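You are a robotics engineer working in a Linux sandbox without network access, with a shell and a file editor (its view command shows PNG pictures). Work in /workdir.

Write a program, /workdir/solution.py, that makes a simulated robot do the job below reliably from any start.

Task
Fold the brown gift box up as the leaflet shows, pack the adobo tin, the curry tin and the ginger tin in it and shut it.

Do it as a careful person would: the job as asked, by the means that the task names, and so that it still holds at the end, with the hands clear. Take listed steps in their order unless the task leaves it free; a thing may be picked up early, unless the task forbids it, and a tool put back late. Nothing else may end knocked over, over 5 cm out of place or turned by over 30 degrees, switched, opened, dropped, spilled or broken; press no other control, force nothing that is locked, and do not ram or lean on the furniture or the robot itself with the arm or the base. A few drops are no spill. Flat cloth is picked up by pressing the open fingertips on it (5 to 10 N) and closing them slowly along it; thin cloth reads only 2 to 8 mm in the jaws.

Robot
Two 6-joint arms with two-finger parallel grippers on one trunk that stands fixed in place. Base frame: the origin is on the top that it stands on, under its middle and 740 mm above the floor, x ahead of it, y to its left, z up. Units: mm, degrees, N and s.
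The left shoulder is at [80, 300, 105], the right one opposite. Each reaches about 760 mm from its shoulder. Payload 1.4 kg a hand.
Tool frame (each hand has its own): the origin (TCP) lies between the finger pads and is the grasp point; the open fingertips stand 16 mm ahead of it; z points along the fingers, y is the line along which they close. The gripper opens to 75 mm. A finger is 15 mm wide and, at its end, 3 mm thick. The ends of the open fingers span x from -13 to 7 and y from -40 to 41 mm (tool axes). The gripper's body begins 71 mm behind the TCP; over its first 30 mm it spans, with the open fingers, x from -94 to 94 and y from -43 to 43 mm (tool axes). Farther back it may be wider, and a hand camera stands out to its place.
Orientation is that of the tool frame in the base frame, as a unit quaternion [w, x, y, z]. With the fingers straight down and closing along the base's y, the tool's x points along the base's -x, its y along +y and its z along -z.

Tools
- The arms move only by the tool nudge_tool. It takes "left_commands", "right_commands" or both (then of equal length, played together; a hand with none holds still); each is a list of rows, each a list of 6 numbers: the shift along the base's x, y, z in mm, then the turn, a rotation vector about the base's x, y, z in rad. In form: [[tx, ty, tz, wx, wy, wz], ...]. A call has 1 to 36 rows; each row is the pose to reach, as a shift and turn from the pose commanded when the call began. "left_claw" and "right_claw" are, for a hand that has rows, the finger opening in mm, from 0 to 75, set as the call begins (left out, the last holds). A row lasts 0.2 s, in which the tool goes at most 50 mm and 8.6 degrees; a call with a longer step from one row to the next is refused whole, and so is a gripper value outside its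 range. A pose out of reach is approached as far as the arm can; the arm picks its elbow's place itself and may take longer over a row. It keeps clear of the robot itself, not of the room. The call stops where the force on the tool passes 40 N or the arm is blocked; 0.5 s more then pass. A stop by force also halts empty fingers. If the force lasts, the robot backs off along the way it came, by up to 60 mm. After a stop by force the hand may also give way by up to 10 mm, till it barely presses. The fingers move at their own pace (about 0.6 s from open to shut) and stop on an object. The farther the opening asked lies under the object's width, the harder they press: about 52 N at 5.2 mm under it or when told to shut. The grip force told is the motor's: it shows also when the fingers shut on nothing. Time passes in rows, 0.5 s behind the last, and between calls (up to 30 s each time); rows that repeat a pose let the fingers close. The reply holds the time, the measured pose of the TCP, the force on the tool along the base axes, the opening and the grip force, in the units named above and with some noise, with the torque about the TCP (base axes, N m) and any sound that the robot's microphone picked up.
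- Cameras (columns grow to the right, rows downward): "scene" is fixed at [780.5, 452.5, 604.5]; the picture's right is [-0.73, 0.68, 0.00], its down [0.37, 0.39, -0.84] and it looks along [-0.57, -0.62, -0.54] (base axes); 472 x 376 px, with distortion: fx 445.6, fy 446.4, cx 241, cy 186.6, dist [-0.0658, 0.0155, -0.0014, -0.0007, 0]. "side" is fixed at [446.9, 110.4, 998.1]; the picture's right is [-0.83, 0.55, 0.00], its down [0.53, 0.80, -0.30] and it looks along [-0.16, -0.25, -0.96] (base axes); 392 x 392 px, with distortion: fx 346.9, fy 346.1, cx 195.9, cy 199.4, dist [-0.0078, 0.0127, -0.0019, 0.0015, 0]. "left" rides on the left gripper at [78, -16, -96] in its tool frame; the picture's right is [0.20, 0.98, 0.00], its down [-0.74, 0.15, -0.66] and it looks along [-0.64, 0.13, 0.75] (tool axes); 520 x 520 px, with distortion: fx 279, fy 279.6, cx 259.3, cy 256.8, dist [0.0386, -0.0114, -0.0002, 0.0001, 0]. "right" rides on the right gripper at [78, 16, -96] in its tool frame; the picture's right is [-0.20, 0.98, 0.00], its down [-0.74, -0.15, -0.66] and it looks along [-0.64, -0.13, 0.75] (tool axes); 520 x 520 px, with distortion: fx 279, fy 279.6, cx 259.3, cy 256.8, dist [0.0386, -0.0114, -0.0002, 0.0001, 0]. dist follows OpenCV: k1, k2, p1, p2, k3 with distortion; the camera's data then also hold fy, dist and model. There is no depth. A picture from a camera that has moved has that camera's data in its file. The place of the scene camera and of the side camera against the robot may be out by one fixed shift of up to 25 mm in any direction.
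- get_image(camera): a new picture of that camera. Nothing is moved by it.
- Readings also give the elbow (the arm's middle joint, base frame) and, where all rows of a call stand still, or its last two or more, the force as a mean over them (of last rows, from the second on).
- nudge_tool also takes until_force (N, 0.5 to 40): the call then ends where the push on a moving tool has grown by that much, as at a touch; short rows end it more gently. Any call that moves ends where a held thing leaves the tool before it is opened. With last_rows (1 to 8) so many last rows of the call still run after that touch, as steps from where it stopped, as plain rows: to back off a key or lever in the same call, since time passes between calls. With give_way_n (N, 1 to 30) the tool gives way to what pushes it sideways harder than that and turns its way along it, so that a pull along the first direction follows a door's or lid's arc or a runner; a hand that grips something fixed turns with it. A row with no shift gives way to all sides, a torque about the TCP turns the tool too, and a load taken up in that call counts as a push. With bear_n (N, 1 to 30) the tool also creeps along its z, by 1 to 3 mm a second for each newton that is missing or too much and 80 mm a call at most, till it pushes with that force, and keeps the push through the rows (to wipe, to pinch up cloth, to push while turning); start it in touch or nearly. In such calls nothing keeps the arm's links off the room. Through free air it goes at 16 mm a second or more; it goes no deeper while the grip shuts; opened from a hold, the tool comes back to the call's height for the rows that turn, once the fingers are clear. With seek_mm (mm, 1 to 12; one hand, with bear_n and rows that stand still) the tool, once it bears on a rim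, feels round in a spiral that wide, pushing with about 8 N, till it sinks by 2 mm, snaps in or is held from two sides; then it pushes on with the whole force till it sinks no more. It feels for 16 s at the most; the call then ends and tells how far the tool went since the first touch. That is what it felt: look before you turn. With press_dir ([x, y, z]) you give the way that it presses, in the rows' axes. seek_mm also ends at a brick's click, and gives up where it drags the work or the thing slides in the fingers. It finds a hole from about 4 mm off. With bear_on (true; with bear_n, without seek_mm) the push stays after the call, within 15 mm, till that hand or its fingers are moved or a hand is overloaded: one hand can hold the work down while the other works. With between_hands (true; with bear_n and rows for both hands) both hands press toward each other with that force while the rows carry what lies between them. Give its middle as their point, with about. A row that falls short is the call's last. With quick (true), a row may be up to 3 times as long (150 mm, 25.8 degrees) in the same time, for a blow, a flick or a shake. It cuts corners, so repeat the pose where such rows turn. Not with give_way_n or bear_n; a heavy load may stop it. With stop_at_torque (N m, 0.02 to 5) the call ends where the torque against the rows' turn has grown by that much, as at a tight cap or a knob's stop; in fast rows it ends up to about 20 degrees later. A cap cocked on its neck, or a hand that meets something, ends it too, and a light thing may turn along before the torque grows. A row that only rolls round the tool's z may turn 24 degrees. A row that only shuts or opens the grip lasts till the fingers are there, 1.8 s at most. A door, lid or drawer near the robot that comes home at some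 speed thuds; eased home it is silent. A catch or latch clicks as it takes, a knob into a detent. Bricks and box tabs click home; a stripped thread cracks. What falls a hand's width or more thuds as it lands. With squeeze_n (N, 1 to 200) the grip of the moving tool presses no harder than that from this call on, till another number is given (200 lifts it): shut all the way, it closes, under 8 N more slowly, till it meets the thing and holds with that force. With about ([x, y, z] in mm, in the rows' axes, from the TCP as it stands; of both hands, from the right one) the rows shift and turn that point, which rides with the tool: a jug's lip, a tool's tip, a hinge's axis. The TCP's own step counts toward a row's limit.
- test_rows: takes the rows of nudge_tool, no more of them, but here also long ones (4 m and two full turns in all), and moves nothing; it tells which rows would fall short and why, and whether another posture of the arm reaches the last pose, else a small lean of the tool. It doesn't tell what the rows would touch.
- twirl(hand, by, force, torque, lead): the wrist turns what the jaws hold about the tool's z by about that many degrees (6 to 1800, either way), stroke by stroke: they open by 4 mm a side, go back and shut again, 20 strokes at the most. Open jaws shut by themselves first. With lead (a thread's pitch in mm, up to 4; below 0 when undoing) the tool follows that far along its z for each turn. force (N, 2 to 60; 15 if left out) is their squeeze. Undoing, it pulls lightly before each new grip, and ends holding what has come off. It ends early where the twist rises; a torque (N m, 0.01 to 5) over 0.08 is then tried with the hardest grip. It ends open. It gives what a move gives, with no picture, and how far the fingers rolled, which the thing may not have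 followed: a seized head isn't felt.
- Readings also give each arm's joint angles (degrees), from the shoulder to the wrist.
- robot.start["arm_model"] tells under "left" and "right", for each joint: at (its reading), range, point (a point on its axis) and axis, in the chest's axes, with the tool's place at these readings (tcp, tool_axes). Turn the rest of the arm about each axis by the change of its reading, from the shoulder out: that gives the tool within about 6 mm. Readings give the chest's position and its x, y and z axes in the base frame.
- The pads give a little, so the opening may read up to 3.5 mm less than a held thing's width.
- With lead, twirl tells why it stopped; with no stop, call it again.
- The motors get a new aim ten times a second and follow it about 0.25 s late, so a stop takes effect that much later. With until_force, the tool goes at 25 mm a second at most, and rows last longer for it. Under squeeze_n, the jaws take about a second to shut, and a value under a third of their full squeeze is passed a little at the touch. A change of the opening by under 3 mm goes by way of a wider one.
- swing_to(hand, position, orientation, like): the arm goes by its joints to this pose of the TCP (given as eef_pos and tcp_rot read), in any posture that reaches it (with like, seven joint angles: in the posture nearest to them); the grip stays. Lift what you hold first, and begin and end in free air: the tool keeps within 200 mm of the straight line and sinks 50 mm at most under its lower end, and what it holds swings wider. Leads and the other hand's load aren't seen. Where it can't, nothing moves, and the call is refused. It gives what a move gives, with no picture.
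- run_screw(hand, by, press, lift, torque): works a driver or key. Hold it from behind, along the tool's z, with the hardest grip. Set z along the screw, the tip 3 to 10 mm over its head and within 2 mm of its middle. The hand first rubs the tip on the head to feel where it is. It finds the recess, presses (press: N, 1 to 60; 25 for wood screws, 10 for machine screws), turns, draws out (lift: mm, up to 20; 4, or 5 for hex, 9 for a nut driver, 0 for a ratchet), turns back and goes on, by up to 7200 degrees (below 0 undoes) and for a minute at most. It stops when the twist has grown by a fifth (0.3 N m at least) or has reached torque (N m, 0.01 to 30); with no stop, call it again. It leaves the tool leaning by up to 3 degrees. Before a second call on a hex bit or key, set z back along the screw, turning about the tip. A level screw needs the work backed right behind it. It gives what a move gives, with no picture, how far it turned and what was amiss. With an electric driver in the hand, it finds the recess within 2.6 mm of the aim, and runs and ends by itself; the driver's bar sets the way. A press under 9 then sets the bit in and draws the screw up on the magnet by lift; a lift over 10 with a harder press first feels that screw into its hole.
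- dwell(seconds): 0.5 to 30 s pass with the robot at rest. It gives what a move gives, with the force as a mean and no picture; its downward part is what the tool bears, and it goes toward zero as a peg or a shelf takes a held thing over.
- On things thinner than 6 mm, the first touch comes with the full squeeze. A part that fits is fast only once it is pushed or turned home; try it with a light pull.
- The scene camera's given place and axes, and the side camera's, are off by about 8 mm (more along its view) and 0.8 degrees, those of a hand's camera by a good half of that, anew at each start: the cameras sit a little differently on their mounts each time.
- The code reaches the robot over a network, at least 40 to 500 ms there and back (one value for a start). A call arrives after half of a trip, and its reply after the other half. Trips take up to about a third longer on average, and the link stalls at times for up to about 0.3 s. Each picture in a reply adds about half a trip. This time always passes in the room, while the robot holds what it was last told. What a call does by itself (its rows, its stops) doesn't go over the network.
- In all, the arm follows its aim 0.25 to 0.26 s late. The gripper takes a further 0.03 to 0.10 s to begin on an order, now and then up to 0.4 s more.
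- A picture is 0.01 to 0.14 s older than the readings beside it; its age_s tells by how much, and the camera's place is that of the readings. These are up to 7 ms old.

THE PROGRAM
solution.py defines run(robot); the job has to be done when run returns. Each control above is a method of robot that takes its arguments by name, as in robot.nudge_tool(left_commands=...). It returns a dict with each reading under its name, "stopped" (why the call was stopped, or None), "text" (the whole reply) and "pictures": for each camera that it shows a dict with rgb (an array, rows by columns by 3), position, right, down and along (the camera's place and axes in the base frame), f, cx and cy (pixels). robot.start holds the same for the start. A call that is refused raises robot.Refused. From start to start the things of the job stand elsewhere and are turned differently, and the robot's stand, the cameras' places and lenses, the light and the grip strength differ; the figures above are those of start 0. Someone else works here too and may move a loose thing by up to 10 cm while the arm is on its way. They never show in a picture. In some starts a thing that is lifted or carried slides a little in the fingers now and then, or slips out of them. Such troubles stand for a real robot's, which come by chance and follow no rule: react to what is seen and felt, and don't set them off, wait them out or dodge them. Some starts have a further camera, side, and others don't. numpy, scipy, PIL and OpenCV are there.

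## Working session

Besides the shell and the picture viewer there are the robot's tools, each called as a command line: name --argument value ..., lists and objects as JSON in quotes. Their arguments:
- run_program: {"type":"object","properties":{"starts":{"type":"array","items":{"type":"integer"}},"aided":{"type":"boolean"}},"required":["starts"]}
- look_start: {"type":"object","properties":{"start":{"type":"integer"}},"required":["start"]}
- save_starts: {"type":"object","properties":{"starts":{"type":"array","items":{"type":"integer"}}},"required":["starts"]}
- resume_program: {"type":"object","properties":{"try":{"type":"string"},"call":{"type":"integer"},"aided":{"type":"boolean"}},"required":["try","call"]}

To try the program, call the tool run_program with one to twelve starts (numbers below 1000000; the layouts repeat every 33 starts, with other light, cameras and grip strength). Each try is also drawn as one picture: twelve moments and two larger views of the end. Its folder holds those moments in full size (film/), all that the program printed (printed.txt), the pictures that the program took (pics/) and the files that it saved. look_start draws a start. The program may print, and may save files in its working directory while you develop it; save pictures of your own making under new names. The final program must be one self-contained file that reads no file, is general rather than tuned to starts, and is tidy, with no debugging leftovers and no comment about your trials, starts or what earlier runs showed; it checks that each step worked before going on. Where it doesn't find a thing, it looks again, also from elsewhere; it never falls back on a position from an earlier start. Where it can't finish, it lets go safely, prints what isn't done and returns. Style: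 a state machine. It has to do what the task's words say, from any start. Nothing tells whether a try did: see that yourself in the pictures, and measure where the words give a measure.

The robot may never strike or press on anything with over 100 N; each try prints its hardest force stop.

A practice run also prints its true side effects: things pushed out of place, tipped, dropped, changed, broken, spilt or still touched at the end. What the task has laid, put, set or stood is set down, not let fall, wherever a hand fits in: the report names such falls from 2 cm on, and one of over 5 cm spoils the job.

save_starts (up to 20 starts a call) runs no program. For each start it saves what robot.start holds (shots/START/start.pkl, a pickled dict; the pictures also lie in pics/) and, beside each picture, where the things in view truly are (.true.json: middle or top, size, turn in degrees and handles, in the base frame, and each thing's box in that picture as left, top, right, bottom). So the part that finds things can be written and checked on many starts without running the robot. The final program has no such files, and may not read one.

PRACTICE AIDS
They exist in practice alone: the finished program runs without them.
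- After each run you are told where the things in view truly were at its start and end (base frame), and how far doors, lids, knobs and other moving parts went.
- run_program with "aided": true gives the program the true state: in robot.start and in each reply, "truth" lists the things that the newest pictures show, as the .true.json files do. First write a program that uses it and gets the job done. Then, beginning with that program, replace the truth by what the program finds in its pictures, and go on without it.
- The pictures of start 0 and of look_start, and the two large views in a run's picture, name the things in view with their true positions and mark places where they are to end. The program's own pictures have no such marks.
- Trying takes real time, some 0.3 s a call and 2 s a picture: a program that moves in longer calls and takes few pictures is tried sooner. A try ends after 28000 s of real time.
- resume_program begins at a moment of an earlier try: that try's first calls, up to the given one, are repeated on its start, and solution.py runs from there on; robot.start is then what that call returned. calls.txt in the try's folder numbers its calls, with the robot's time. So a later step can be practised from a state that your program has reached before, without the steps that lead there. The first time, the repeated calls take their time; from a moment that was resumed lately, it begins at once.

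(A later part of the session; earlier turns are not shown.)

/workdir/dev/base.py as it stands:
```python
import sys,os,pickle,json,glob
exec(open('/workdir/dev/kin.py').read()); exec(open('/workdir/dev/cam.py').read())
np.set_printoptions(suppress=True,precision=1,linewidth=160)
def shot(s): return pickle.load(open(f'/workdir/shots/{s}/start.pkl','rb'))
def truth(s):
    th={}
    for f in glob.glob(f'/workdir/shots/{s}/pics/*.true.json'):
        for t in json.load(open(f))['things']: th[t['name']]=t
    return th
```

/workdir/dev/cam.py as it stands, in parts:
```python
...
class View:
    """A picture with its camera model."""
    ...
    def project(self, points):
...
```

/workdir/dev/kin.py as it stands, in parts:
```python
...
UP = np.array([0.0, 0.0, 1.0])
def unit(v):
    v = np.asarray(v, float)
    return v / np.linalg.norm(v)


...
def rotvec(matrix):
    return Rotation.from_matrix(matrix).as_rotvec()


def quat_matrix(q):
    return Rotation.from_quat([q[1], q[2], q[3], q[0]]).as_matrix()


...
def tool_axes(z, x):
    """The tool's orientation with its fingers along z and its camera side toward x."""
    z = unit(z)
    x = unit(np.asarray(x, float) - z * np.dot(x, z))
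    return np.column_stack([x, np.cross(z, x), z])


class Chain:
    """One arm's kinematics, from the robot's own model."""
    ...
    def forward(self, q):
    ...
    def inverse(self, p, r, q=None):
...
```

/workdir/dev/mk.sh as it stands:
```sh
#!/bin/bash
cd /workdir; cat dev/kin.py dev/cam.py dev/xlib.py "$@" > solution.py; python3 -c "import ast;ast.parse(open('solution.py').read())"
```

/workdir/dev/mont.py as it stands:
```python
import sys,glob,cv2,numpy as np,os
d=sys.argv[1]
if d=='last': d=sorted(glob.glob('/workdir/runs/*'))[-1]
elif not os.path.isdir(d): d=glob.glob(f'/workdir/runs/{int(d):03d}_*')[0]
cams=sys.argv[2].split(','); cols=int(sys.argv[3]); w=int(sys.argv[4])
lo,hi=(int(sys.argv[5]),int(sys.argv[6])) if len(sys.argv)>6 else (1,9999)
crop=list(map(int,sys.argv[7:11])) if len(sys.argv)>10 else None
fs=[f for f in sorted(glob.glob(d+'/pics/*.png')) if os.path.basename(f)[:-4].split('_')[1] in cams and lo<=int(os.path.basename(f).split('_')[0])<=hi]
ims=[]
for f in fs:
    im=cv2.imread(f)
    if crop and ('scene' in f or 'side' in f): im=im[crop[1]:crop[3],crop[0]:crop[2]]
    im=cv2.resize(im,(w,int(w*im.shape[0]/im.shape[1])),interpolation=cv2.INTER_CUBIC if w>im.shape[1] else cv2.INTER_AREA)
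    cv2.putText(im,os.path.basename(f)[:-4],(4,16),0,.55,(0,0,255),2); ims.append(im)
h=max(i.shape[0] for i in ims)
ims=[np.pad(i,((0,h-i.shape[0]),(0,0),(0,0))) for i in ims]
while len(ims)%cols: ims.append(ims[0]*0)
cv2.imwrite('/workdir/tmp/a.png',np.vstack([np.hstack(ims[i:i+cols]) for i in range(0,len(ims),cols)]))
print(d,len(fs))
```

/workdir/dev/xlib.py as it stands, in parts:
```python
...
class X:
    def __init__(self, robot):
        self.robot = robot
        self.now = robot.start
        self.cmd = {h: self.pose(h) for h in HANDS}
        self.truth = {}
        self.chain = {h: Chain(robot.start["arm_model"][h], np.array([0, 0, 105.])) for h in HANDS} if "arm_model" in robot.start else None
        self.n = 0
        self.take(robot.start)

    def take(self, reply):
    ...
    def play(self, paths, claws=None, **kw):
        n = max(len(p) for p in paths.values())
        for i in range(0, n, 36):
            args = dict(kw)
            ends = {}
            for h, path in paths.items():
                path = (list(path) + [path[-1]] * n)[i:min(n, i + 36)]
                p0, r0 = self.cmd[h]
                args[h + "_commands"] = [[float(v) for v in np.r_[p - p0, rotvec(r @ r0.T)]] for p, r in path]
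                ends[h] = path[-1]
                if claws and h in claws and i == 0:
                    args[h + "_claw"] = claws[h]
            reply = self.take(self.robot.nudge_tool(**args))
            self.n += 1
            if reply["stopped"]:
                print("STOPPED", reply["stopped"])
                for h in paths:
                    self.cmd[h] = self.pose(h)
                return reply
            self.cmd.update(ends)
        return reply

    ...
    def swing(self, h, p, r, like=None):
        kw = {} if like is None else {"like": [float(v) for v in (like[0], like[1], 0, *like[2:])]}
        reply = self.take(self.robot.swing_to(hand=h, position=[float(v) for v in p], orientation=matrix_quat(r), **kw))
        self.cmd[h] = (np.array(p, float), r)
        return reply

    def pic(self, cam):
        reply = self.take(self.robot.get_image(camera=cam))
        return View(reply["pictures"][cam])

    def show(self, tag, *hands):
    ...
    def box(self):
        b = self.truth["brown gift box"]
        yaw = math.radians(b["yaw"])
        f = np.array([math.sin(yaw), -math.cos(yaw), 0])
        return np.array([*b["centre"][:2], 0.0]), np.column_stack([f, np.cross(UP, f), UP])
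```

```bash
cd /workdir; python3 dev/mont.py last right,scene 4 480; cat $(ls -d runs/*|tail -1)/printed.txt | head -22
```

```text
/workdir/runs/004_start24 7
L t=3.3 l p=[303.6  63.   96.6] err=[ 1.1  1.4 -3.4] rerr=[ 0.9  1.1 -1.6] F=[ 3.8 -4.1  1. ] gap=0.0 g=44.2 q=[44. 15. 93. 62. 90. -2.]
L t=4.5 l p=[299.3  62.8  49.8] err=[-3.2  1.2  9.8] rerr=[-0.1  0.5 -0.6] F=[ 0.4 -0.5  2.1] gap=0.0 g=44.6 q=[ 44.  16. 103.  50.  90.  -0.]
STOPPED stopped in row 10 (left hand): the force on the tool changed by as much as was asked; the commanded pose now lies on the row's line, as far along as the tool got
Ltouch t=7.1 l p=[302.8  60.5  22. ] err=[0. 0. 0.] rerr=[0. 0. 0.] F=[-0.4 -1.5  3.1] gap=0.0 g=45.2 q=[ 44.  17. 108.  43.  90.  -0.]
Lrest t=8.3 l p=[302.7  60.5  22.1] err=[-0.1  0.   0.1] rerr=[ 0.1 -0.   0. ] F=[-2.2  2.1 -0.1] gap=0.0 g=45.3 q=[ 44.  17. 108.  43.  90.  -0.]
Lpress t=9.2 l p=[302.7  60.4  21.7] err=[-0.1 -0.1  9.7] rerr=[ 0.1 -0.   0. ] F=[-0.6  0.8  3.5] gap=0.0 g=44.2 q=[ 44.  17. 108.  43.  90.  -0.]
R t=13.6 r p=[ 396.6 -230.1   91.7] err=[  8.3 -30.9  36.2] rerr=[-25.5 -10.3 -11.9] F=[-0.5  0.9  1.2] gap=74.9 g=0.1 q=[ -2.  37.  72.  86.  54. -26.]
Rdn t=14.8 r p=[ 391.6 -229.5   87. ] err=[  3.3 -30.3  39.5] rerr=[-25.1  -8.9 -11.5] F=[-0.5  0.2  1.9] gap=74.9 g=0.1 q=[ -2.  37.  73.  86.  54. -27.]
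Rdn t=15.6 r p=[ 388.7 -229.4   80.4] err=[  0.4 -30.2  40.9] rerr=[-25.2  -8.2 -11.3] F=[0.  1.6 1.8] gap=74.9 g=0.1 q=[ -2.  37.  75.  85.  54. -27.]
Rdn t=16.5 r p=[ 388.7 -230.    72.5] err=[  0.4 -30.8  41. ] rerr=[-25.2  -8.2 -11.3] F=[-0.4  0.9  1.1] gap=74.9 g=0.0 q=[ -2.  38.  76.  84.  54. -27.]
Rdn t=17.3 r p=[ 389.5 -229.7   64.1] err=[  1.2 -30.5  40.6] rerr=[-25.2  -8.3 -11.4] F=[1.  1.4 2.3] gap=74.9 g=0.2 q=[ -2.  38.  77.  82.  54. -27.]
Rdn t=18.2 r p=[ 389.  -230.1   56.2] err=[  0.7 -30.9  40.7] rerr=[-25.2  -8.2 -11.3] F=[0.5 0.9 1.6] gap=74.9 g=0.0 q=[ -2.  38.  78.  80.  54. -27.]
Rdn t=19.1 r p=[ 388.8 -230.1   48.6] err=[  0.5 -30.9  41.1] rerr=[-25.1  -8.1 -11.3] F=[-1.3  0.8  1.4] gap=74.9 g=0.1 q=[ -2.  39.  80.  79.  54. -27.]
Rdn t=19.9 r p=[ 389.4 -230.2   40.6] err=[  1.1 -31.   41.1] rerr=[-25.1  -8.1 -11.3] F=[0.5 1.8 2.2] gap=74.9 g=0.0 q=[ -2.  40.  80.  78.  54. -27.]
Rin t=21.1 r p=[ 390.2 -228.    39.2] err=[  4.9 -36.2  39.7] rerr=[-25.1  -8.5 -11.1] F=[ 7.2 -3.2  6.4] gap=75.0 g=0.1 q=[ -2.  40.  80.  77.  54. -27.]
 BOX [325.0, 6.0, 2.0] 112.0 0 {}
Rin t=22.0 r p=[ 390.  -226.7   39.1] err=[  7.7 -42.3  39.6] rerr=[-25.3  -8.9 -11.9] F=[ 5.7 -5.8  6.9] gap=75.1 g=0.0 q=[ -2.  38.  82.  76.  54. -26.]
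 BOX [325.0, 6.0, 2.0] 112.0 0 {}
Rin t=22.9 r p=[ 389.2 -225.1   38.8] err=[  9.9 -48.1  39.3] rerr=[-25.9  -9.7 -12.5] F=[ 6.1 -6.5  6.4] gap=75.1 g=0.1 q=[ -1.  37.  83.  74.  54. -24.]
 BOX [325.0, 6.0, 2.0] 112.0 0 {}
Rin t=23.8 r p=[ 387.6 -220.    38.5] err=[ 11.3 -50.5  39. ] rerr=[-26.8 -10.3 -12.3] F=[ 6.4 -6.1  6.1] gap=75.1 g=0.0 q=[ -0.  36.  85.  72.  55. -23.]
 BOX [325.0, 6.0, 2.0] 112.0 0 {}
```

View /workdir/tmp/a.png

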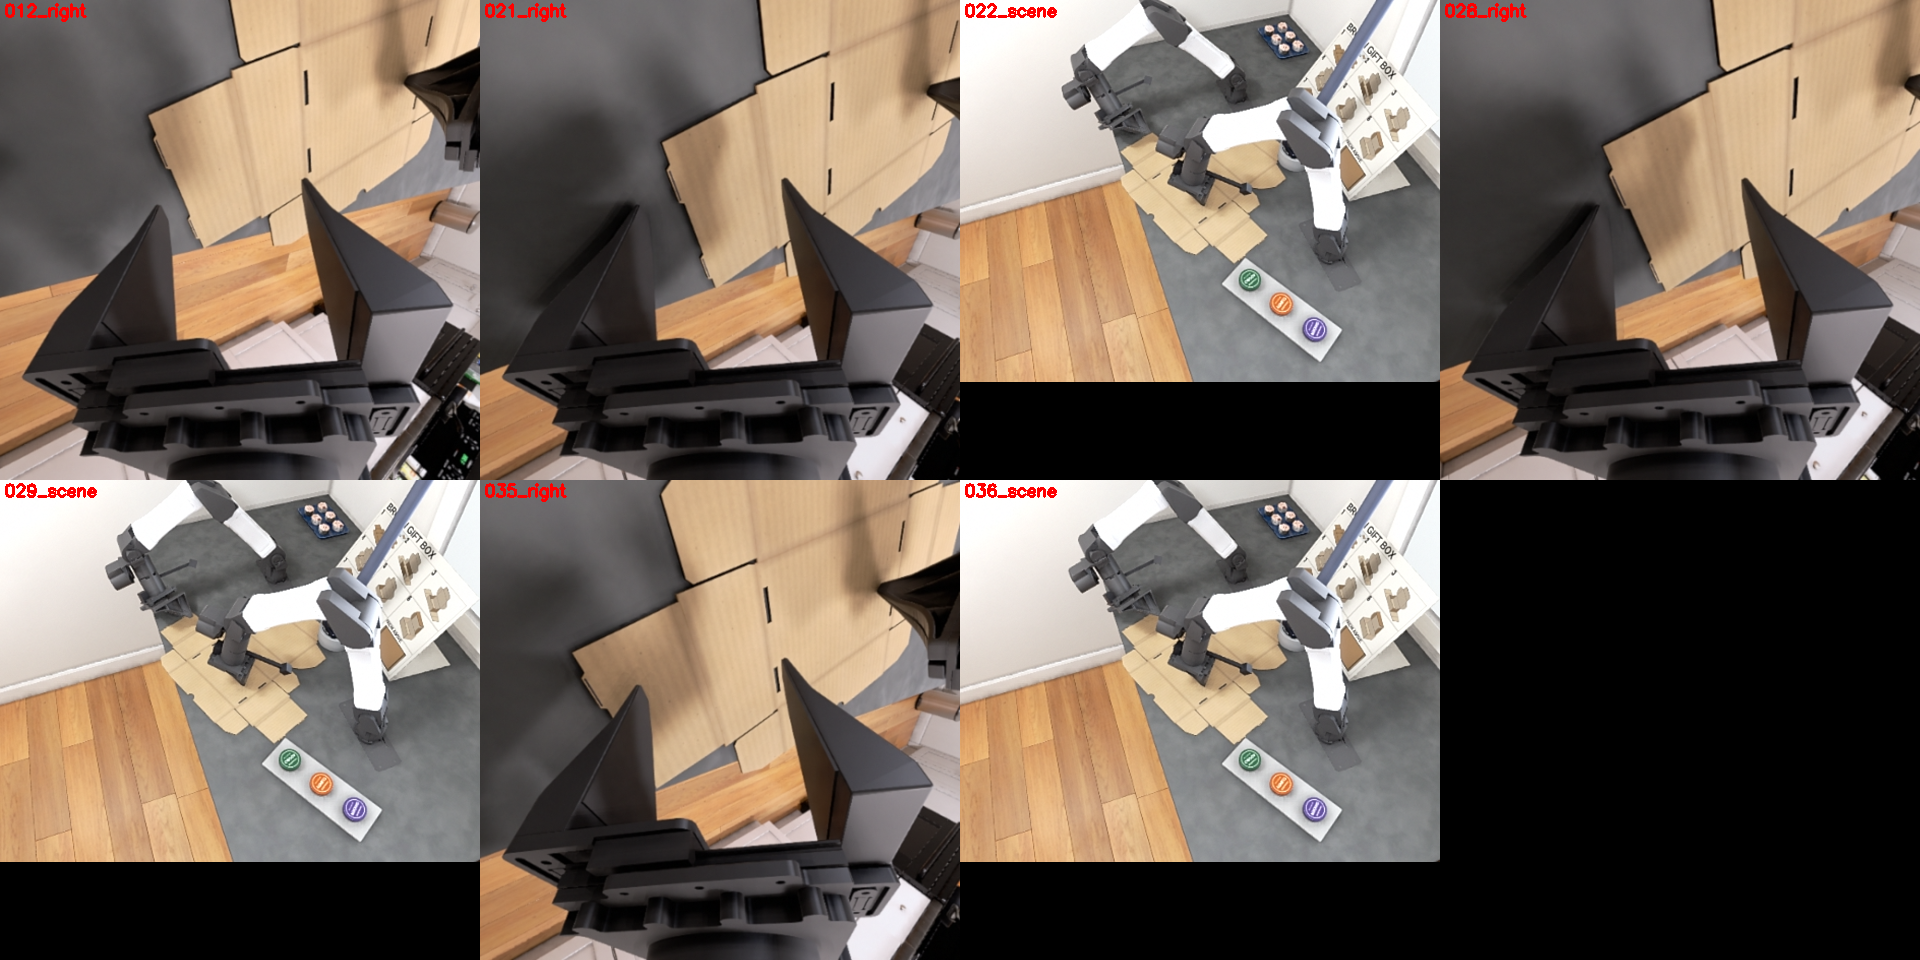

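```bash
cd /workdir; python3 - <<'E'
import re
s=open('dev/xlib.py').read()
s=s.replace("        self.n = 0\n","        self.n = 0\n        self.log = []\n")
s=s.replace("""            self.n += 1
""","""            self.n += 1
            self.log.append({"kind": "nudge", "cmd": {**self.cmd, **ends}, "reply": {k: v for k, v in reply.items() if k != "pictures"}})
            extra = [l for l in reply["text"].split("\\n") if any(w in l for w in ("short", "sound", "click", "thud", "heard", "micro"))]
            if extra: print("   !!", extra)
""")
s=s.replace("""        return View(reply["pictures"][cam])
""","""        self.n += 1
        self.log.append({"kind": "pic", "cam": cam, "n": self.n, "cmd": dict(self.cmd), "reply": {k: v for k, v in reply.items() if k != "pictures"}})
        return View(reply["pictures"][cam])

    def save(self):
        import pickle
        pickle.dump({"log": self.log, "cmd": self.cmd, "start": {k: v for k, v in self.robot.start.items() if k != "pictures"}}, open("log.pkl", "wb"))
""")
s=s.replace("""        self.cmd[h] = (np.array(p, float), r)
""","""        self.cmd[h] = (np.array(p, float), r)
        self.n += 1
""")
open('dev/xlib.py','w').write(s)
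E
cat > dev/e3.py <<'E'

def jroute(c, qa, qb):
    n = 1
    while True:
        poses = [c.forward(qa + (qb - qa) * i / n)[:2] for i in range(n + 1)]
        if all(np.linalg.norm(a[0] - b[0]) < 30 and np.degrees(np.linalg.norm(rotvec(b[1] @ a[1].T))) < 7 for a, b in zip(poses, poses[1:])):
            return poses[1:]
        n += 1 + n // 4


def run(robot):
    x = X(robot)
    c0, B = x.box()
    rng = np.random.default_rng(1)
    try:
      for h, sy in (("right", -1), ("left", 1)):
        c = x.chain[h]
        q = c.inverse(*x.cmd[h], x.q(h))[0]
        home = np.array([-40, 15, 80, 65, 90, 0.])
        k = 0
        while k < 26:
            p = np.array([rng.uniform(180, 430), sy * rng.uniform(-100, 250), rng.uniform(70, 170)])
            z = unit(-UP + np.r_[rng.uniform(-.8, .8, 2), 0])
            a = rng.uniform(0, 6.28)
            r = tool_axes(z, [np.cos(a), np.sin(a), 0])
            qn, e = c.inverse(p, r, q)
            if e > 0.5 or (qn - c.range[:, 0]).min() < 8 or (c.range[:, 1] - qn).min() < 8: continue
            cam = p + r @ [78, 0, -96]; look = r @ unit([-0.35, 0, 0.9])
            if look[2] > -0.4: continue
            hit = cam - look * cam[2] / look[2]
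            if np.linalg.norm(hit - (c0 - 60 * B[:, 0])) > 150: continue
            path = jroute(c, q, qn)
            if min(min(pp[2], (pp + rr @ [78, 0, -96])[2] - 10) for pp, rr in path) < 60: continue
            x.play({h: path + [path[-1]]}); q = qn; k += 1
            x.pic(h)
            if k % 3 == 0:
                for j in range(3):
                    q = q + rng.uniform(-3, 3, 6) * [.5, .5, .5, 1, 1, 1]
                    x.play({h: [c.forward(q)[:2]] * 2})
        x.play({h: jroute(c, q, home)})
    finally:
        x.save()
E
dev/mk.sh dev/e3.py
```

```text
(no output)
```

run_program --starts '[24]'

```text
start 24: the program crashed; ended at 0 s after 0 calls; force stops 0; side effects: none; picture: runs/005_start24/film.png
truly, at the start (base frame, mm): brown gift box middle [325.0, 6.0, 2.0], turned 112.0 degrees; adobo tin middle [277.0, 308.0, 17.0], turned 20.0 degrees; brown gift box inside top [321.0, 4.0, 3.0], turned 112.0 degrees; curry tin middle [234.0, 385.0, 17.0], turned 29.0 degrees; ginger tin middle [192.0, 462.0, 17.0], turned 38.0 degrees; brown gift box left inner wall middle [401.0, -187.0, 2.0], turned to 0.0 degrees (shut 90.0, open 0.0); brown gift box left wall top middle [388.0, -154.0, 2.0], turned to 0.0 degrees (shut 90.0, open 0.0); brown gift box left outer wall middle [375.0, -121.0, 2.0], turned to 0.0 degrees (shut 90.0, open 0.0); brown gift box left back ear middle [284.0, -149.0, 2.0], turned to 0.0 degrees (shut 90.0, open 0.0); brown gift box left front ear middle [461.0, -79.0, 2.0], turned to -0.0 degrees (shut 90.0, open 0.0); white tin board middle [234.0, 385.0, 4.0], turned 29.0 degrees; brown gift box left lid wing middle [189.0, -173.0, 2.0], turned to 0.0 degrees (shut 90.0, open 0.0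); brown gift box back wall middle [235.0, -30.0, 2.0], turned to -0.0 degrees (shut 90.0, open 0.0); brown gift box front wall middle [414.0, 41.0, 2.0], turned to 0.0 degrees (shut 90.0, open 0.0); brown gift box lid middle [147.0, -65.0, 2.0], turned to -0.0 degrees (shut 90.0, open 0.0); brown gift box tuck flap middle [62.0, -99.0, 2.0], turned to -0.0 degrees (shut 90.0, open 0.0)
truly, at the end (base frame, mm): brown gift box middle [325.0, 6.0, 2.0], turned 112.0 degrees; adobo tin middle [277.0, 308.0, 17.0], turned 20.0 degrees; brown gift box inside top [321.0, 4.0, 3.0], turned 112.0 degrees; curry tin middle [234.0, 385.0, 17.0], turned 29.0 degrees; ginger tin middle [192.0, 462.0, 17.0], turned 38.0 degrees; brown gift box left inner wall middle [401.0, -187.0, 2.0], turned to 0.0 degrees (shut 90.0, open 0.0); brown gift box left wall top middle [388.0, -154.0, 2.0], turned to 0.0 degrees (shut 90.0, open 0.0); brown gift box left outer wall middle [375.0, -121.0, 2.0], turned to 0.0 degrees (shut 90.0, open 0.0); brown gift box left back ear middle [284.0, -149.0, 2.0], turned to 0.0 degrees (shut 90.0, open 0.0); brown gift box left front ear middle [461.0, -79.0, 2.0], turned to -0.0 degrees (shut 90.0, open 0.0); white tin board middle [234.0, 385.0, 4.0], turned 29.0 degrees; brown gift box left lid wing middle [189.0, -173.0, 2.0], turned to 0.0 degrees (shut 90.0, open 0.0); brown gift box back wall middle [235.0, -30.0, 2.0], turned to -0.0 degrees (shut 90.0, open 0.0); brown gift box front wall middle [414.0, 41.0, 2.0], turned to 0.0 degrees (shut 90.0, open 0.0); brown gift box lid middle [147.0, -65.0, 2.0], turned to -0.0 degrees (shut 90.0, open 0.0); brown gift box tuck flap middle [62.0, -99.0, 2.0], turned to -0.0 degrees (shut 90.0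, open 0.0)
truly, parts that move: brown gift box left inner wall turns from 90 (shut) to 0 (open) degrees: 0 at the start, 0 to 0 on the way, 0 at the end; brown gift box left wall top turns from 90 (shut) to 0 (open) degrees: 0 at the start, 0 to 0 on the way, 0 at the end; brown gift box left outer wall turns from 90 (shut) to 0 (open) degrees: 0 at the start, 0 to 0 on the way, 0 at the end; brown gift box left back ear turns from 90 (shut) to 0 (open) degrees: 0 at the start, 0 to 0 on the way, 0 at the end; brown gift box left front ear turns from 90 (shut) to 0 (open) degrees: -0 at the start, -0 to -0 on the way, -0 at the end; brown gift box left lid wing turns from 90 (shut) to 0 (open) degrees: 0 at the start, 0 to 0 on the way, 0 at the end; brown gift box back wall turns from 90 (shut) to 0 (open) degrees: -0 at the start, -0 to -0 on the way, -0 at the end; brown gift box front wall turns from 90 (shut) to 0 (open) degrees: 0 at the start, 0 to 0 on the way, 0 at the end
Traceback (most recent call last):
  File "solution.py", line 233, in run
    c0, B = x.box()
            ~~~~~^^
  File "solution.py", line 217, in box
    b = self.truth["brown gift box"]
        ~~~~~~~~~~^^^^^^^^^^^^^^^^^^
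KeyError: 'brown gift box'
```

```bash
cd /workdir; python3 dev/mont.py last right,left 9 200; ls $(ls -d runs/*|tail -1)
```

```text
film
film.png
pics
printed.txt
solution.pyTraceback (most recent call last):
  File "/workdir/dev/mont.py", line 15, in <module>
    h=max(i.shape[0] for i in ims)
ValueError: max() iterable argument is empty
```

View /workdir/tmp/a.png

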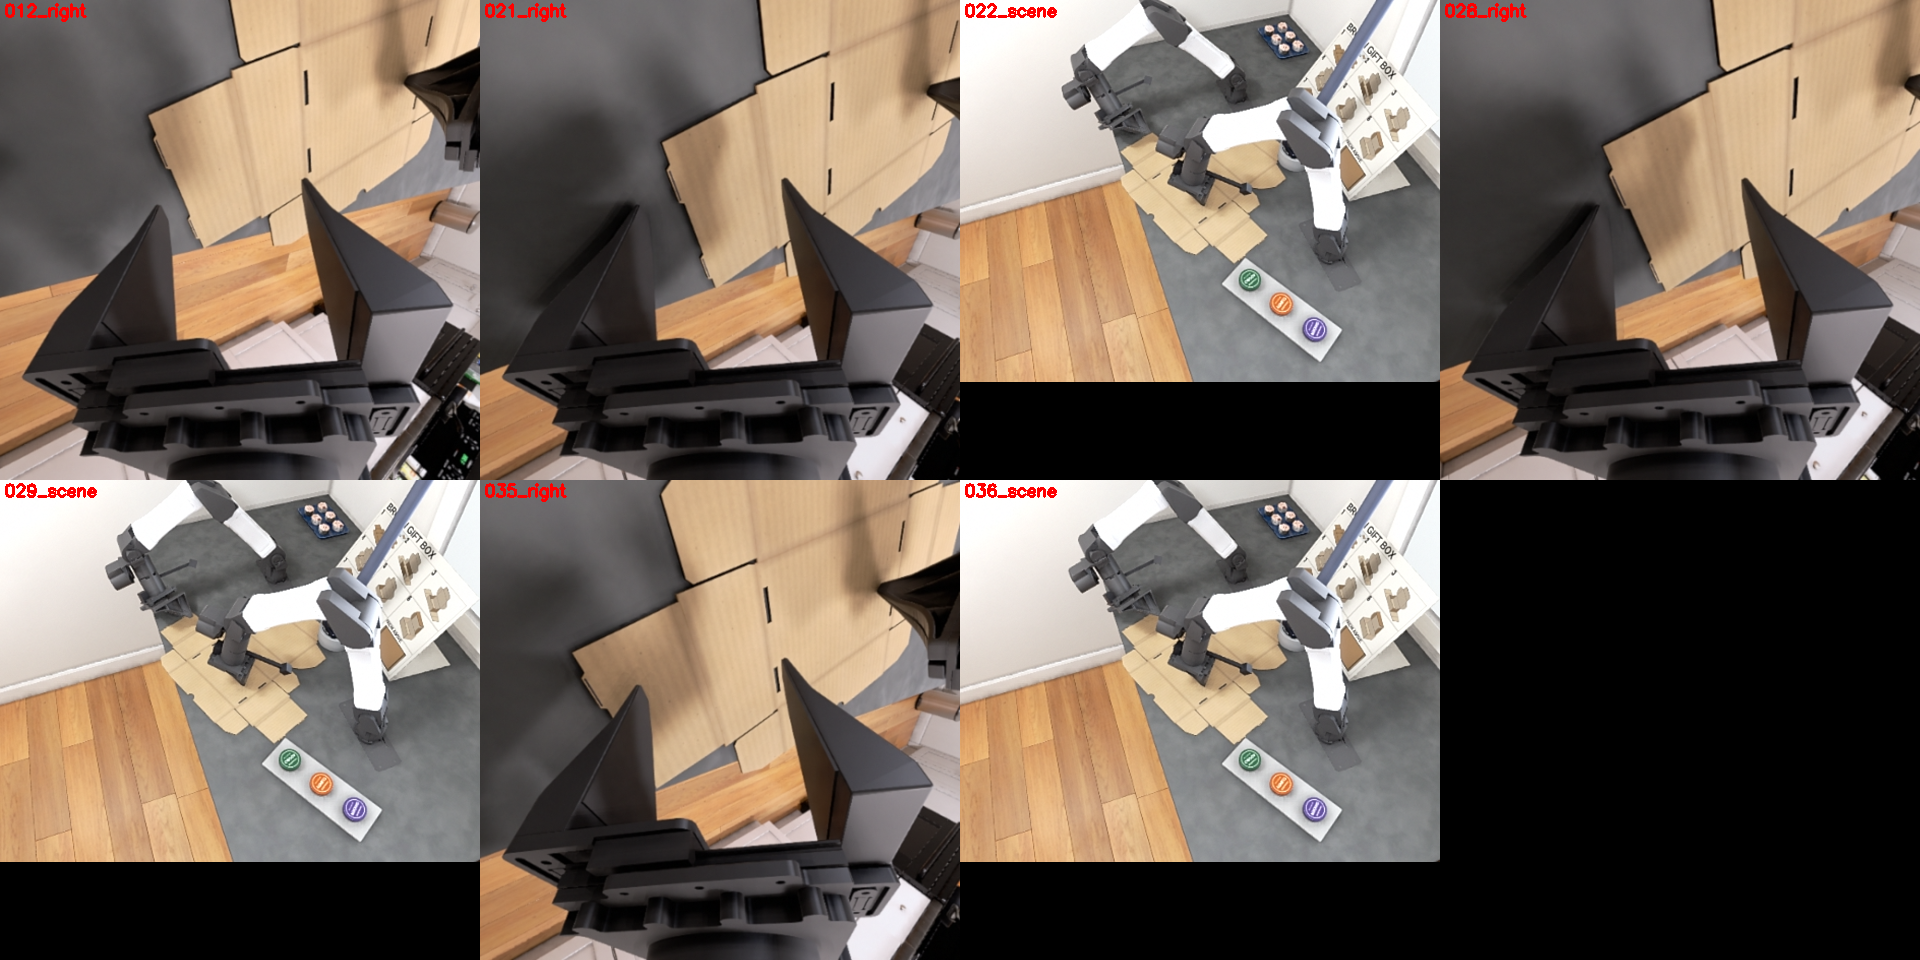

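run_program --starts '[24]' --aided true

```text
start 24: the program ran to its end; ended at 285 s after 155 calls; force stops 0; side effects: none; picture: runs/006_start24/film.png
truly, at the start (base frame, mm): brown gift box middle [325.0, 6.0, 2.0], turned 112.0 degrees; adobo tin middle [277.0, 308.0, 17.0], turned 20.0 degrees; brown gift box inside top [321.0, 4.0, 3.0], turned 112.0 degrees; curry tin middle [234.0, 385.0, 17.0], turned 29.0 degrees; ginger tin middle [192.0, 462.0, 17.0], turned 38.0 degrees; brown gift box left inner wall middle [401.0, -187.0, 2.0], turned to 0.0 degrees (shut 90.0, open 0.0); brown gift box left wall top middle [388.0, -154.0, 2.0], turned to 0.0 degrees (shut 90.0, open 0.0); brown gift box left outer wall middle [375.0, -121.0, 2.0], turned to 0.0 degrees (shut 90.0, open 0.0); brown gift box left back ear middle [284.0, -149.0, 2.0], turned to 0.0 degrees (shut 90.0, open 0.0); brown gift box left front ear middle [461.0, -79.0, 2.0], turned to -0.0 degrees (shut 90.0, open 0.0); white tin board middle [234.0, 385.0, 4.0], turned 29.0 degrees; brown gift box left lid wing middle [189.0, -173.0, 2.0], turned to 0.0 degrees (shut 90.0, open 0.0); brown gift box back wall middle [235.0, -30.0, 2.0], turned to -0.0 degrees (shut 90.0, open 0.0); brown gift box front wall middle [414.0, 41.0, 2.0], turned to 0.0 degrees (shut 90.0, open 0.0); brown gift box lid middle [147.0, -65.0, 2.0], turned to -0.0 degrees (shut 90.0, open 0.0); brown gift box tuck flap middle [62.0, -99.0, 2.0], turned to -0.0 degrees (shut 90.0, open 0.0)
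truly, at the end (base frame, mm): brown gift box middle [325.0, 6.0, 2.0], turned 112.0 degrees; adobo tin middle [277.0, 308.0, 17.0], turned 20.0 degrees; brown gift box inside top [321.0, 4.0, 3.0], turned 112.0 degrees; curry tin middle [234.0, 385.0, 17.0], turned 29.0 degrees; ginger tin middle [192.0, 462.0, 17.0], turned 38.0 degrees; white tin board middle [234.0, 385.0, 4.0], turned 29.0 degrees; brown gift box left inner wall middle [401.0, -187.0, 2.0], turned to 0.0 degrees (shut 90.0, open 0.0); brown gift box right inner wall middle [248.0, 198.0, 2.0], turned to 0.0 degrees (shut 90.0, open 0.0); brown gift box right front ear middle [366.0, 161.0, 2.0], turned to -0.0 degrees (shut 90.0, open 0.0); brown gift box right wall top middle [261.0, 166.0, 2.0], turned to 0.0 degrees (shut 90.0, open 0.0); brown gift box left wall top middle [388.0, -154.0, 2.0], turned to 0.0 degrees (shut 90.0, open 0.0); brown gift box left back ear middle [284.0, -149.0, 2.0], turned to 0.0 degrees (shut 90.0, open 0.0); brown gift box left lid wing middle [189.0, -173.0, 2.0], turned to 0.0 degrees (shut 90.0, open 0.0); brown gift box right outer wall middle [275.0, 132.0, 2.0], turned to 0.0 degrees (shut 90.0, open 0.0); brown gift box left outer wall middle [375.0, -121.0, 2.0], turned to 0.0 degrees (shut 90.0, open 0.0)
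truly, parts that move: brown gift box left inner wall turns from 90 (shut) to 0 (open) degrees: 0 at the start, 0 to 0 on the way, 0 at the end; brown gift box left wall top turns from 90 (shut) to 0 (open) degrees: 0 at the start, 0 to 0 on the way, 0 at the end; brown gift box left outer wall turns from 90 (shut) to 0 (open) degrees: 0 at the start, 0 to 0 on the way, 0 at the end; brown gift box left back ear turns from 90 (shut) to 0 (open) degrees: 0 at the start, 0 to 0 on the way, 0 at the end; brown gift box left front ear turns from 90 (shut) to 0 (open) degrees: -0 at the start, -0 to -0 on the way, -0 at the end; brown gift box left lid wing turns from 90 (shut) to 0 (open) degrees: 0 at the start, 0 to 0 on the way, 0 at the end; brown gift box back wall turns from 90 (shut) to 0 (open) degrees: -0 at the start, -0 to -0 on the way, -0 at the end; brown gift box front wall turns from 90 (shut) to 0 (open) degrees: 0 at the start, 0 to 0 on the way, 0 at the end
```

```bash
cd /workdir; python3 dev/mont.py last right,left 9 170; ls $(ls -d runs/*|tail -1)
```

```text
/workdir/runs/006_start24 52
calls.txt
film
film.png
log.pkl
pics
printed.txt
solution.py
```

```bash
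cd /workdir; cat > tmp/an1.py <<'E'
exec(open('dev/base.py').read())
L=pickle.load(open('runs/006_start24/log.pkl','rb'))
J=list(Chain.JOINTS)
for h in ('right','left'):
    c=Chain(L['start']['arm_model'][h],np.array([0,0,105.]))
    rows=[];prev=None
    for e in L['log']:
        if e['kind']!='nudge': continue
        r=e['reply']; q=np.array(r[h+'_joint angles'])[J]
        if prev is not None and np.abs(e['cmd'][h][0]-prev[0]).max()<1e-6: continue
        qc,err=c.inverse(*e['cmd'][h],q)
        p,R,P,A=c.forward(q)
        F=np.array(r[h+'_wrist_force']);T=np.array(r[h+'_wrist_torque'])
        tau=np.cross(A,(p-P)/1000)@F+A@T
        dq=qc-(prev[1] if prev else qc)
        rows.append((qc-q,tau,dq,q,p-np.array(r[h+'_eef_pos']),np.degrees(rotvec(R@quat_matrix(r[h+'_tcp_rot']).T))))
        prev=(e['cmd'][h][0],qc)
    E_,TA,DQ,Q,DP,DR=map(np.array,zip(*rows))
    print(h,'fk err',abs(DP).max(0),abs(DR).max(0))
    np.set_printoptions(precision=2)
    if h=='right':
      for i in range(1,16): print(E_[i],TA[i],DQ[i].round(0))
    for j in range(6):
        m=abs(DQ[:,j])>6
        A=np.c_[np.sign(DQ[m,j]),np.ones(m.sum())]; co=np.linalg.lstsq(A,E_[m,j],rcond=None)[0]
        A2=np.c_[E_[:,j],np.ones(len(E_))]; co2=np.linalg.lstsq(A2,TA[:,j],rcond=None)[0]
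        print(j,m.sum(),'band,off',co,'res',np.std(A@co-E_[m,j]).round(2),' tau/deg,off',co2.round(3),'res',np.std(A2@co2-TA[:,j]).round(2))
E
python3 tmp/an1.py
```

```text
right fk err [0.4 0.4 0.5] [0.1 0.1 0.1]
[-0.29 -0.69  0.87 -0.92 -0.53  1.29] [ 0.24 -0.27 -1.15 -0.69 -0.2   0.12] [-25. -48.  46.  -2. -14. 152.]
[-0.69  0.87  0.64 -0.88 -1.32  0.62] [ 0.43 -0.47 -0.39  0.01 -0.29 -0.03] [-21.  25.   3. -19. -38.  31.]
[ 0.05  0.69 -0.23  0.85 -0.92 -0.66] [ 0.35 -0.12  0.28  0.19 -0.09 -0.07] [ 1. -0. -1.  2. -3. -1.]
[0.55 0.08 0.52 0.78 1.01 0.02] [-0.25 -0.41 -0.71 -0.32 -0.12 -0.02] [ 1. -1.  1.  1.  2.  1.]
[ 0.14  0.76 -0.9  -0.05 -0.05 -0.02] [ 0.68  0.39  1.35  0.68 -0.02 -0.17] [-0.  1. -1. -0. -1. -0.]
[ 0.37  0.8  -0.89  0.57  0.81 -0.89] [ 0.19  0.59  1.88  1.24  0.1  -0.1 ] [ 29.  17. -41.  23.  14. -81.]
[ 0.27  1.21 -1.04  0.5   0.65 -1.07] [-0.94  0.91  2.15  1.39  0.08  0.28] [  25.   10.   -8.   16.   27. -106.]
[-0.44 -0.79  1.16 -1.96 -0.71 -0.8 ] [ 0.45 -0.27 -1.29 -0.76 -0.21 -0.11] [-38. -38.  55. -54.  -6. -19.]
[-0.13 -0.31  0.16 -1.22 -1.01  0.59] [ 0.04  0.17  0.11  0.05  0.03 -0.04] [ 1.  1. -1. -3. -3.  3.]
[ 0.21  0.93 -0.4   0.51 -0.82 -0.71] [-0.28  0.12  0.51  0.28  0.15  0.14] [ 0.  1. -0.  2. -3. -2.]
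[-0.16  0.78 -0.22  0.51 -0.77 -0.16] [ 0.13 -0.2   0.06  0.09 -0.03  0.04] [-1.  0.  0. -0. -0.  0.]
[ 0.37  1.04 -1.05  0.75  0.98  1.03] [-0.52  0.31  1.69  1.25  0.03 -0.04] [ 25.  31. -51.  59.  23. 108.]
[-0.75 -0.55  0.95 -0.79 -1.25 -1.41] [-0.12 -0.42 -1.43 -0.72 -0.15 -0.05] [-64. -56.  52. -21. -50. -97.]
[ 0.35  1.14 -1.41  0.81  0.89  1.13] [ 0.18  0.62  1.75  0.95  0.24 -0.26] [ 45.  46. -43.  14.  24. 140.]
[ 0.19  1.   -1.22  0.54  0.76 -0.69] [ 0.18  0.79  2.17  1.23  0.22 -0.17] [-0.  1. -1.  1.  1. -2.]
0 22 band,off [ 0.39 -0.08] res 0.11  tau/deg,off [-0.6   0.03] res 0.39
1 22 band,off [0.93 0.02] res 0.28  tau/deg,off [ 0.16 -0.02] res 0.47
2 22 band,off [ 0.98 -0.15] res 0.27  tau/deg,off [-1.3  0.1] res 0.48
3 22 band,off [ 0.85 -0.07] res 0.34  tau/deg,off [0.51 0.19] res 0.63
4 24 band,off [ 0.89 -0.12] res 0.28  tau/deg,off [0.01 0.02] res 0.15
5 26 band,off [ 1.05 -0.12] res 0.26  tau/deg,off [-0.03 -0.01] res 0.14
left fk err [0.83 0.45 0.84] [0.14 0.13 0.11]
0 21 band,off [0.35 0.05] res 0.2  tau/deg,off [-0.47  0.07] res 0.36
1 22 band,off [0.8  0.02] res 0.38  tau/deg,off [0.36 0.13] res 0.53
2 22 band,off [ 1.14 -0.07] res 0.25  tau/deg,off [-1.34 -0.  ] res 0.5
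3 20 band,off [ 1.17 -0.24] res 0.17  tau/deg,off [0.38 0.09] res 0.78
4 23 band,off [0.91 0.05] res 0.25  tau/deg,off [ 0.   -0.01] res 0.18
5 26 band,off [0.98 0.03] res 0.24  tau/deg,off [-0.09  0.  ] res 0.13
```

```bash
cd /workdir; python3 dev/mont.py last right,left 11 140
```

```text
/workdir/runs/006_start24 52
```

View /workdir/tmp/a.png

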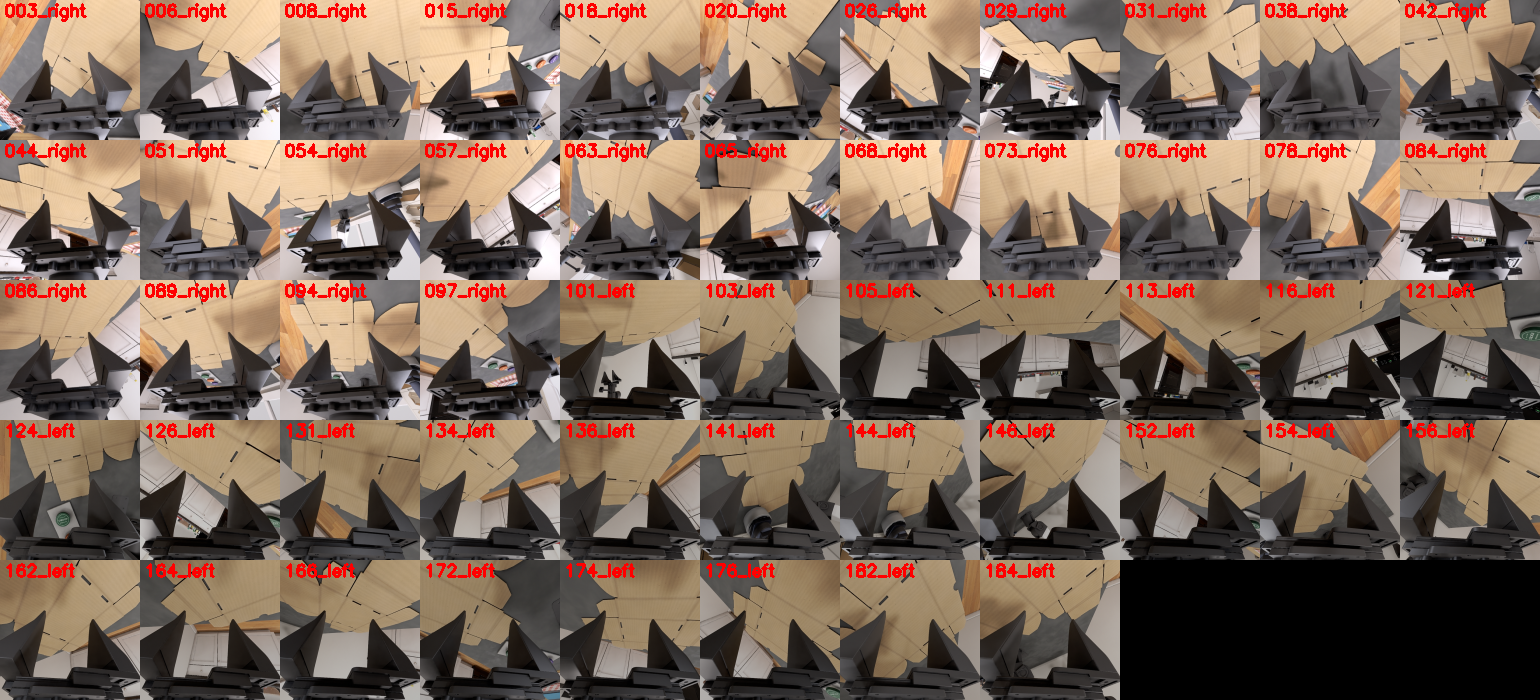

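```bash
cd /workdir; cat >> dev/base.py <<'E'
from PIL import Image
def runpic(run,name):
    d=glob.glob(f'/workdir/runs/{run:03d}_*')[0]
    p=json.load(open(f'{d}/pics/{name}.json')); p['rgb']=np.array(Image.open(f'{d}/pics/{name}.png').convert('RGB')); return p
def runpics(run,cam):
    d=glob.glob(f'/workdir/runs/{run:03d}_*')[0]
    return sorted(os.path.basename(f)[:-4] for f in glob.glob(f'{d}/pics/*_{cam}.png'))
def runlog(run): return pickle.load(open(glob.glob(f'/workdir/runs/{run:03d}_*')[0]+'/log.pkl','rb'))
def boxframe(x,y,yaw):
    a=np.radians(yaw); f=np.array([np.sin(a),-np.cos(a),0]); return np.array([x,y,0.]),np.column_stack([f,np.cross(UP,f),UP])
E
cat > tmp/an2.py <<'E'
exec(open('dev/base.py').read())
c,B=boxframe(325,6,112)
def rect(v,sc=1.5,z=3):
    F,U=np.meshgrid(np.arange(150,-330,-1/sc),np.arange(260,-260,-1/sc),indexing='ij')
    px=v.project(np.stack([F,U,0*F+z],-1)@B.T+c).astype(np.float32)
    return cv2.remap(v.rgb,px[...,0],px[...,1],cv2.INTER_CUBIC)[...,::-1].copy()
ims=[rect(View(runpic(6,n))) for n in ('000_side','094_right')]
for im in ims:
    for f in range(-300,151,50): cv2.putText(im,str(f),(0,int((150-f)*1.5)+4),0,.4,(0,255,255)); cv2.line(im,(35,int((150-f)*1.5)),(45,int((150-f)*1.5)),(0,255,255))
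    for u in range(-250,251,50): cv2.putText(im,str(u),(int((260-u)*1.5)-10,22),0,.4,(0,255,255)); cv2.line(im,(int((260-u)*1.5),0),(int((260-u)*1.5),10),(0,255,255))
cv2.imwrite('tmp/a.png',np.hstack(ims))
E
python3 tmp/an2.py
```

```text
(no output)
```

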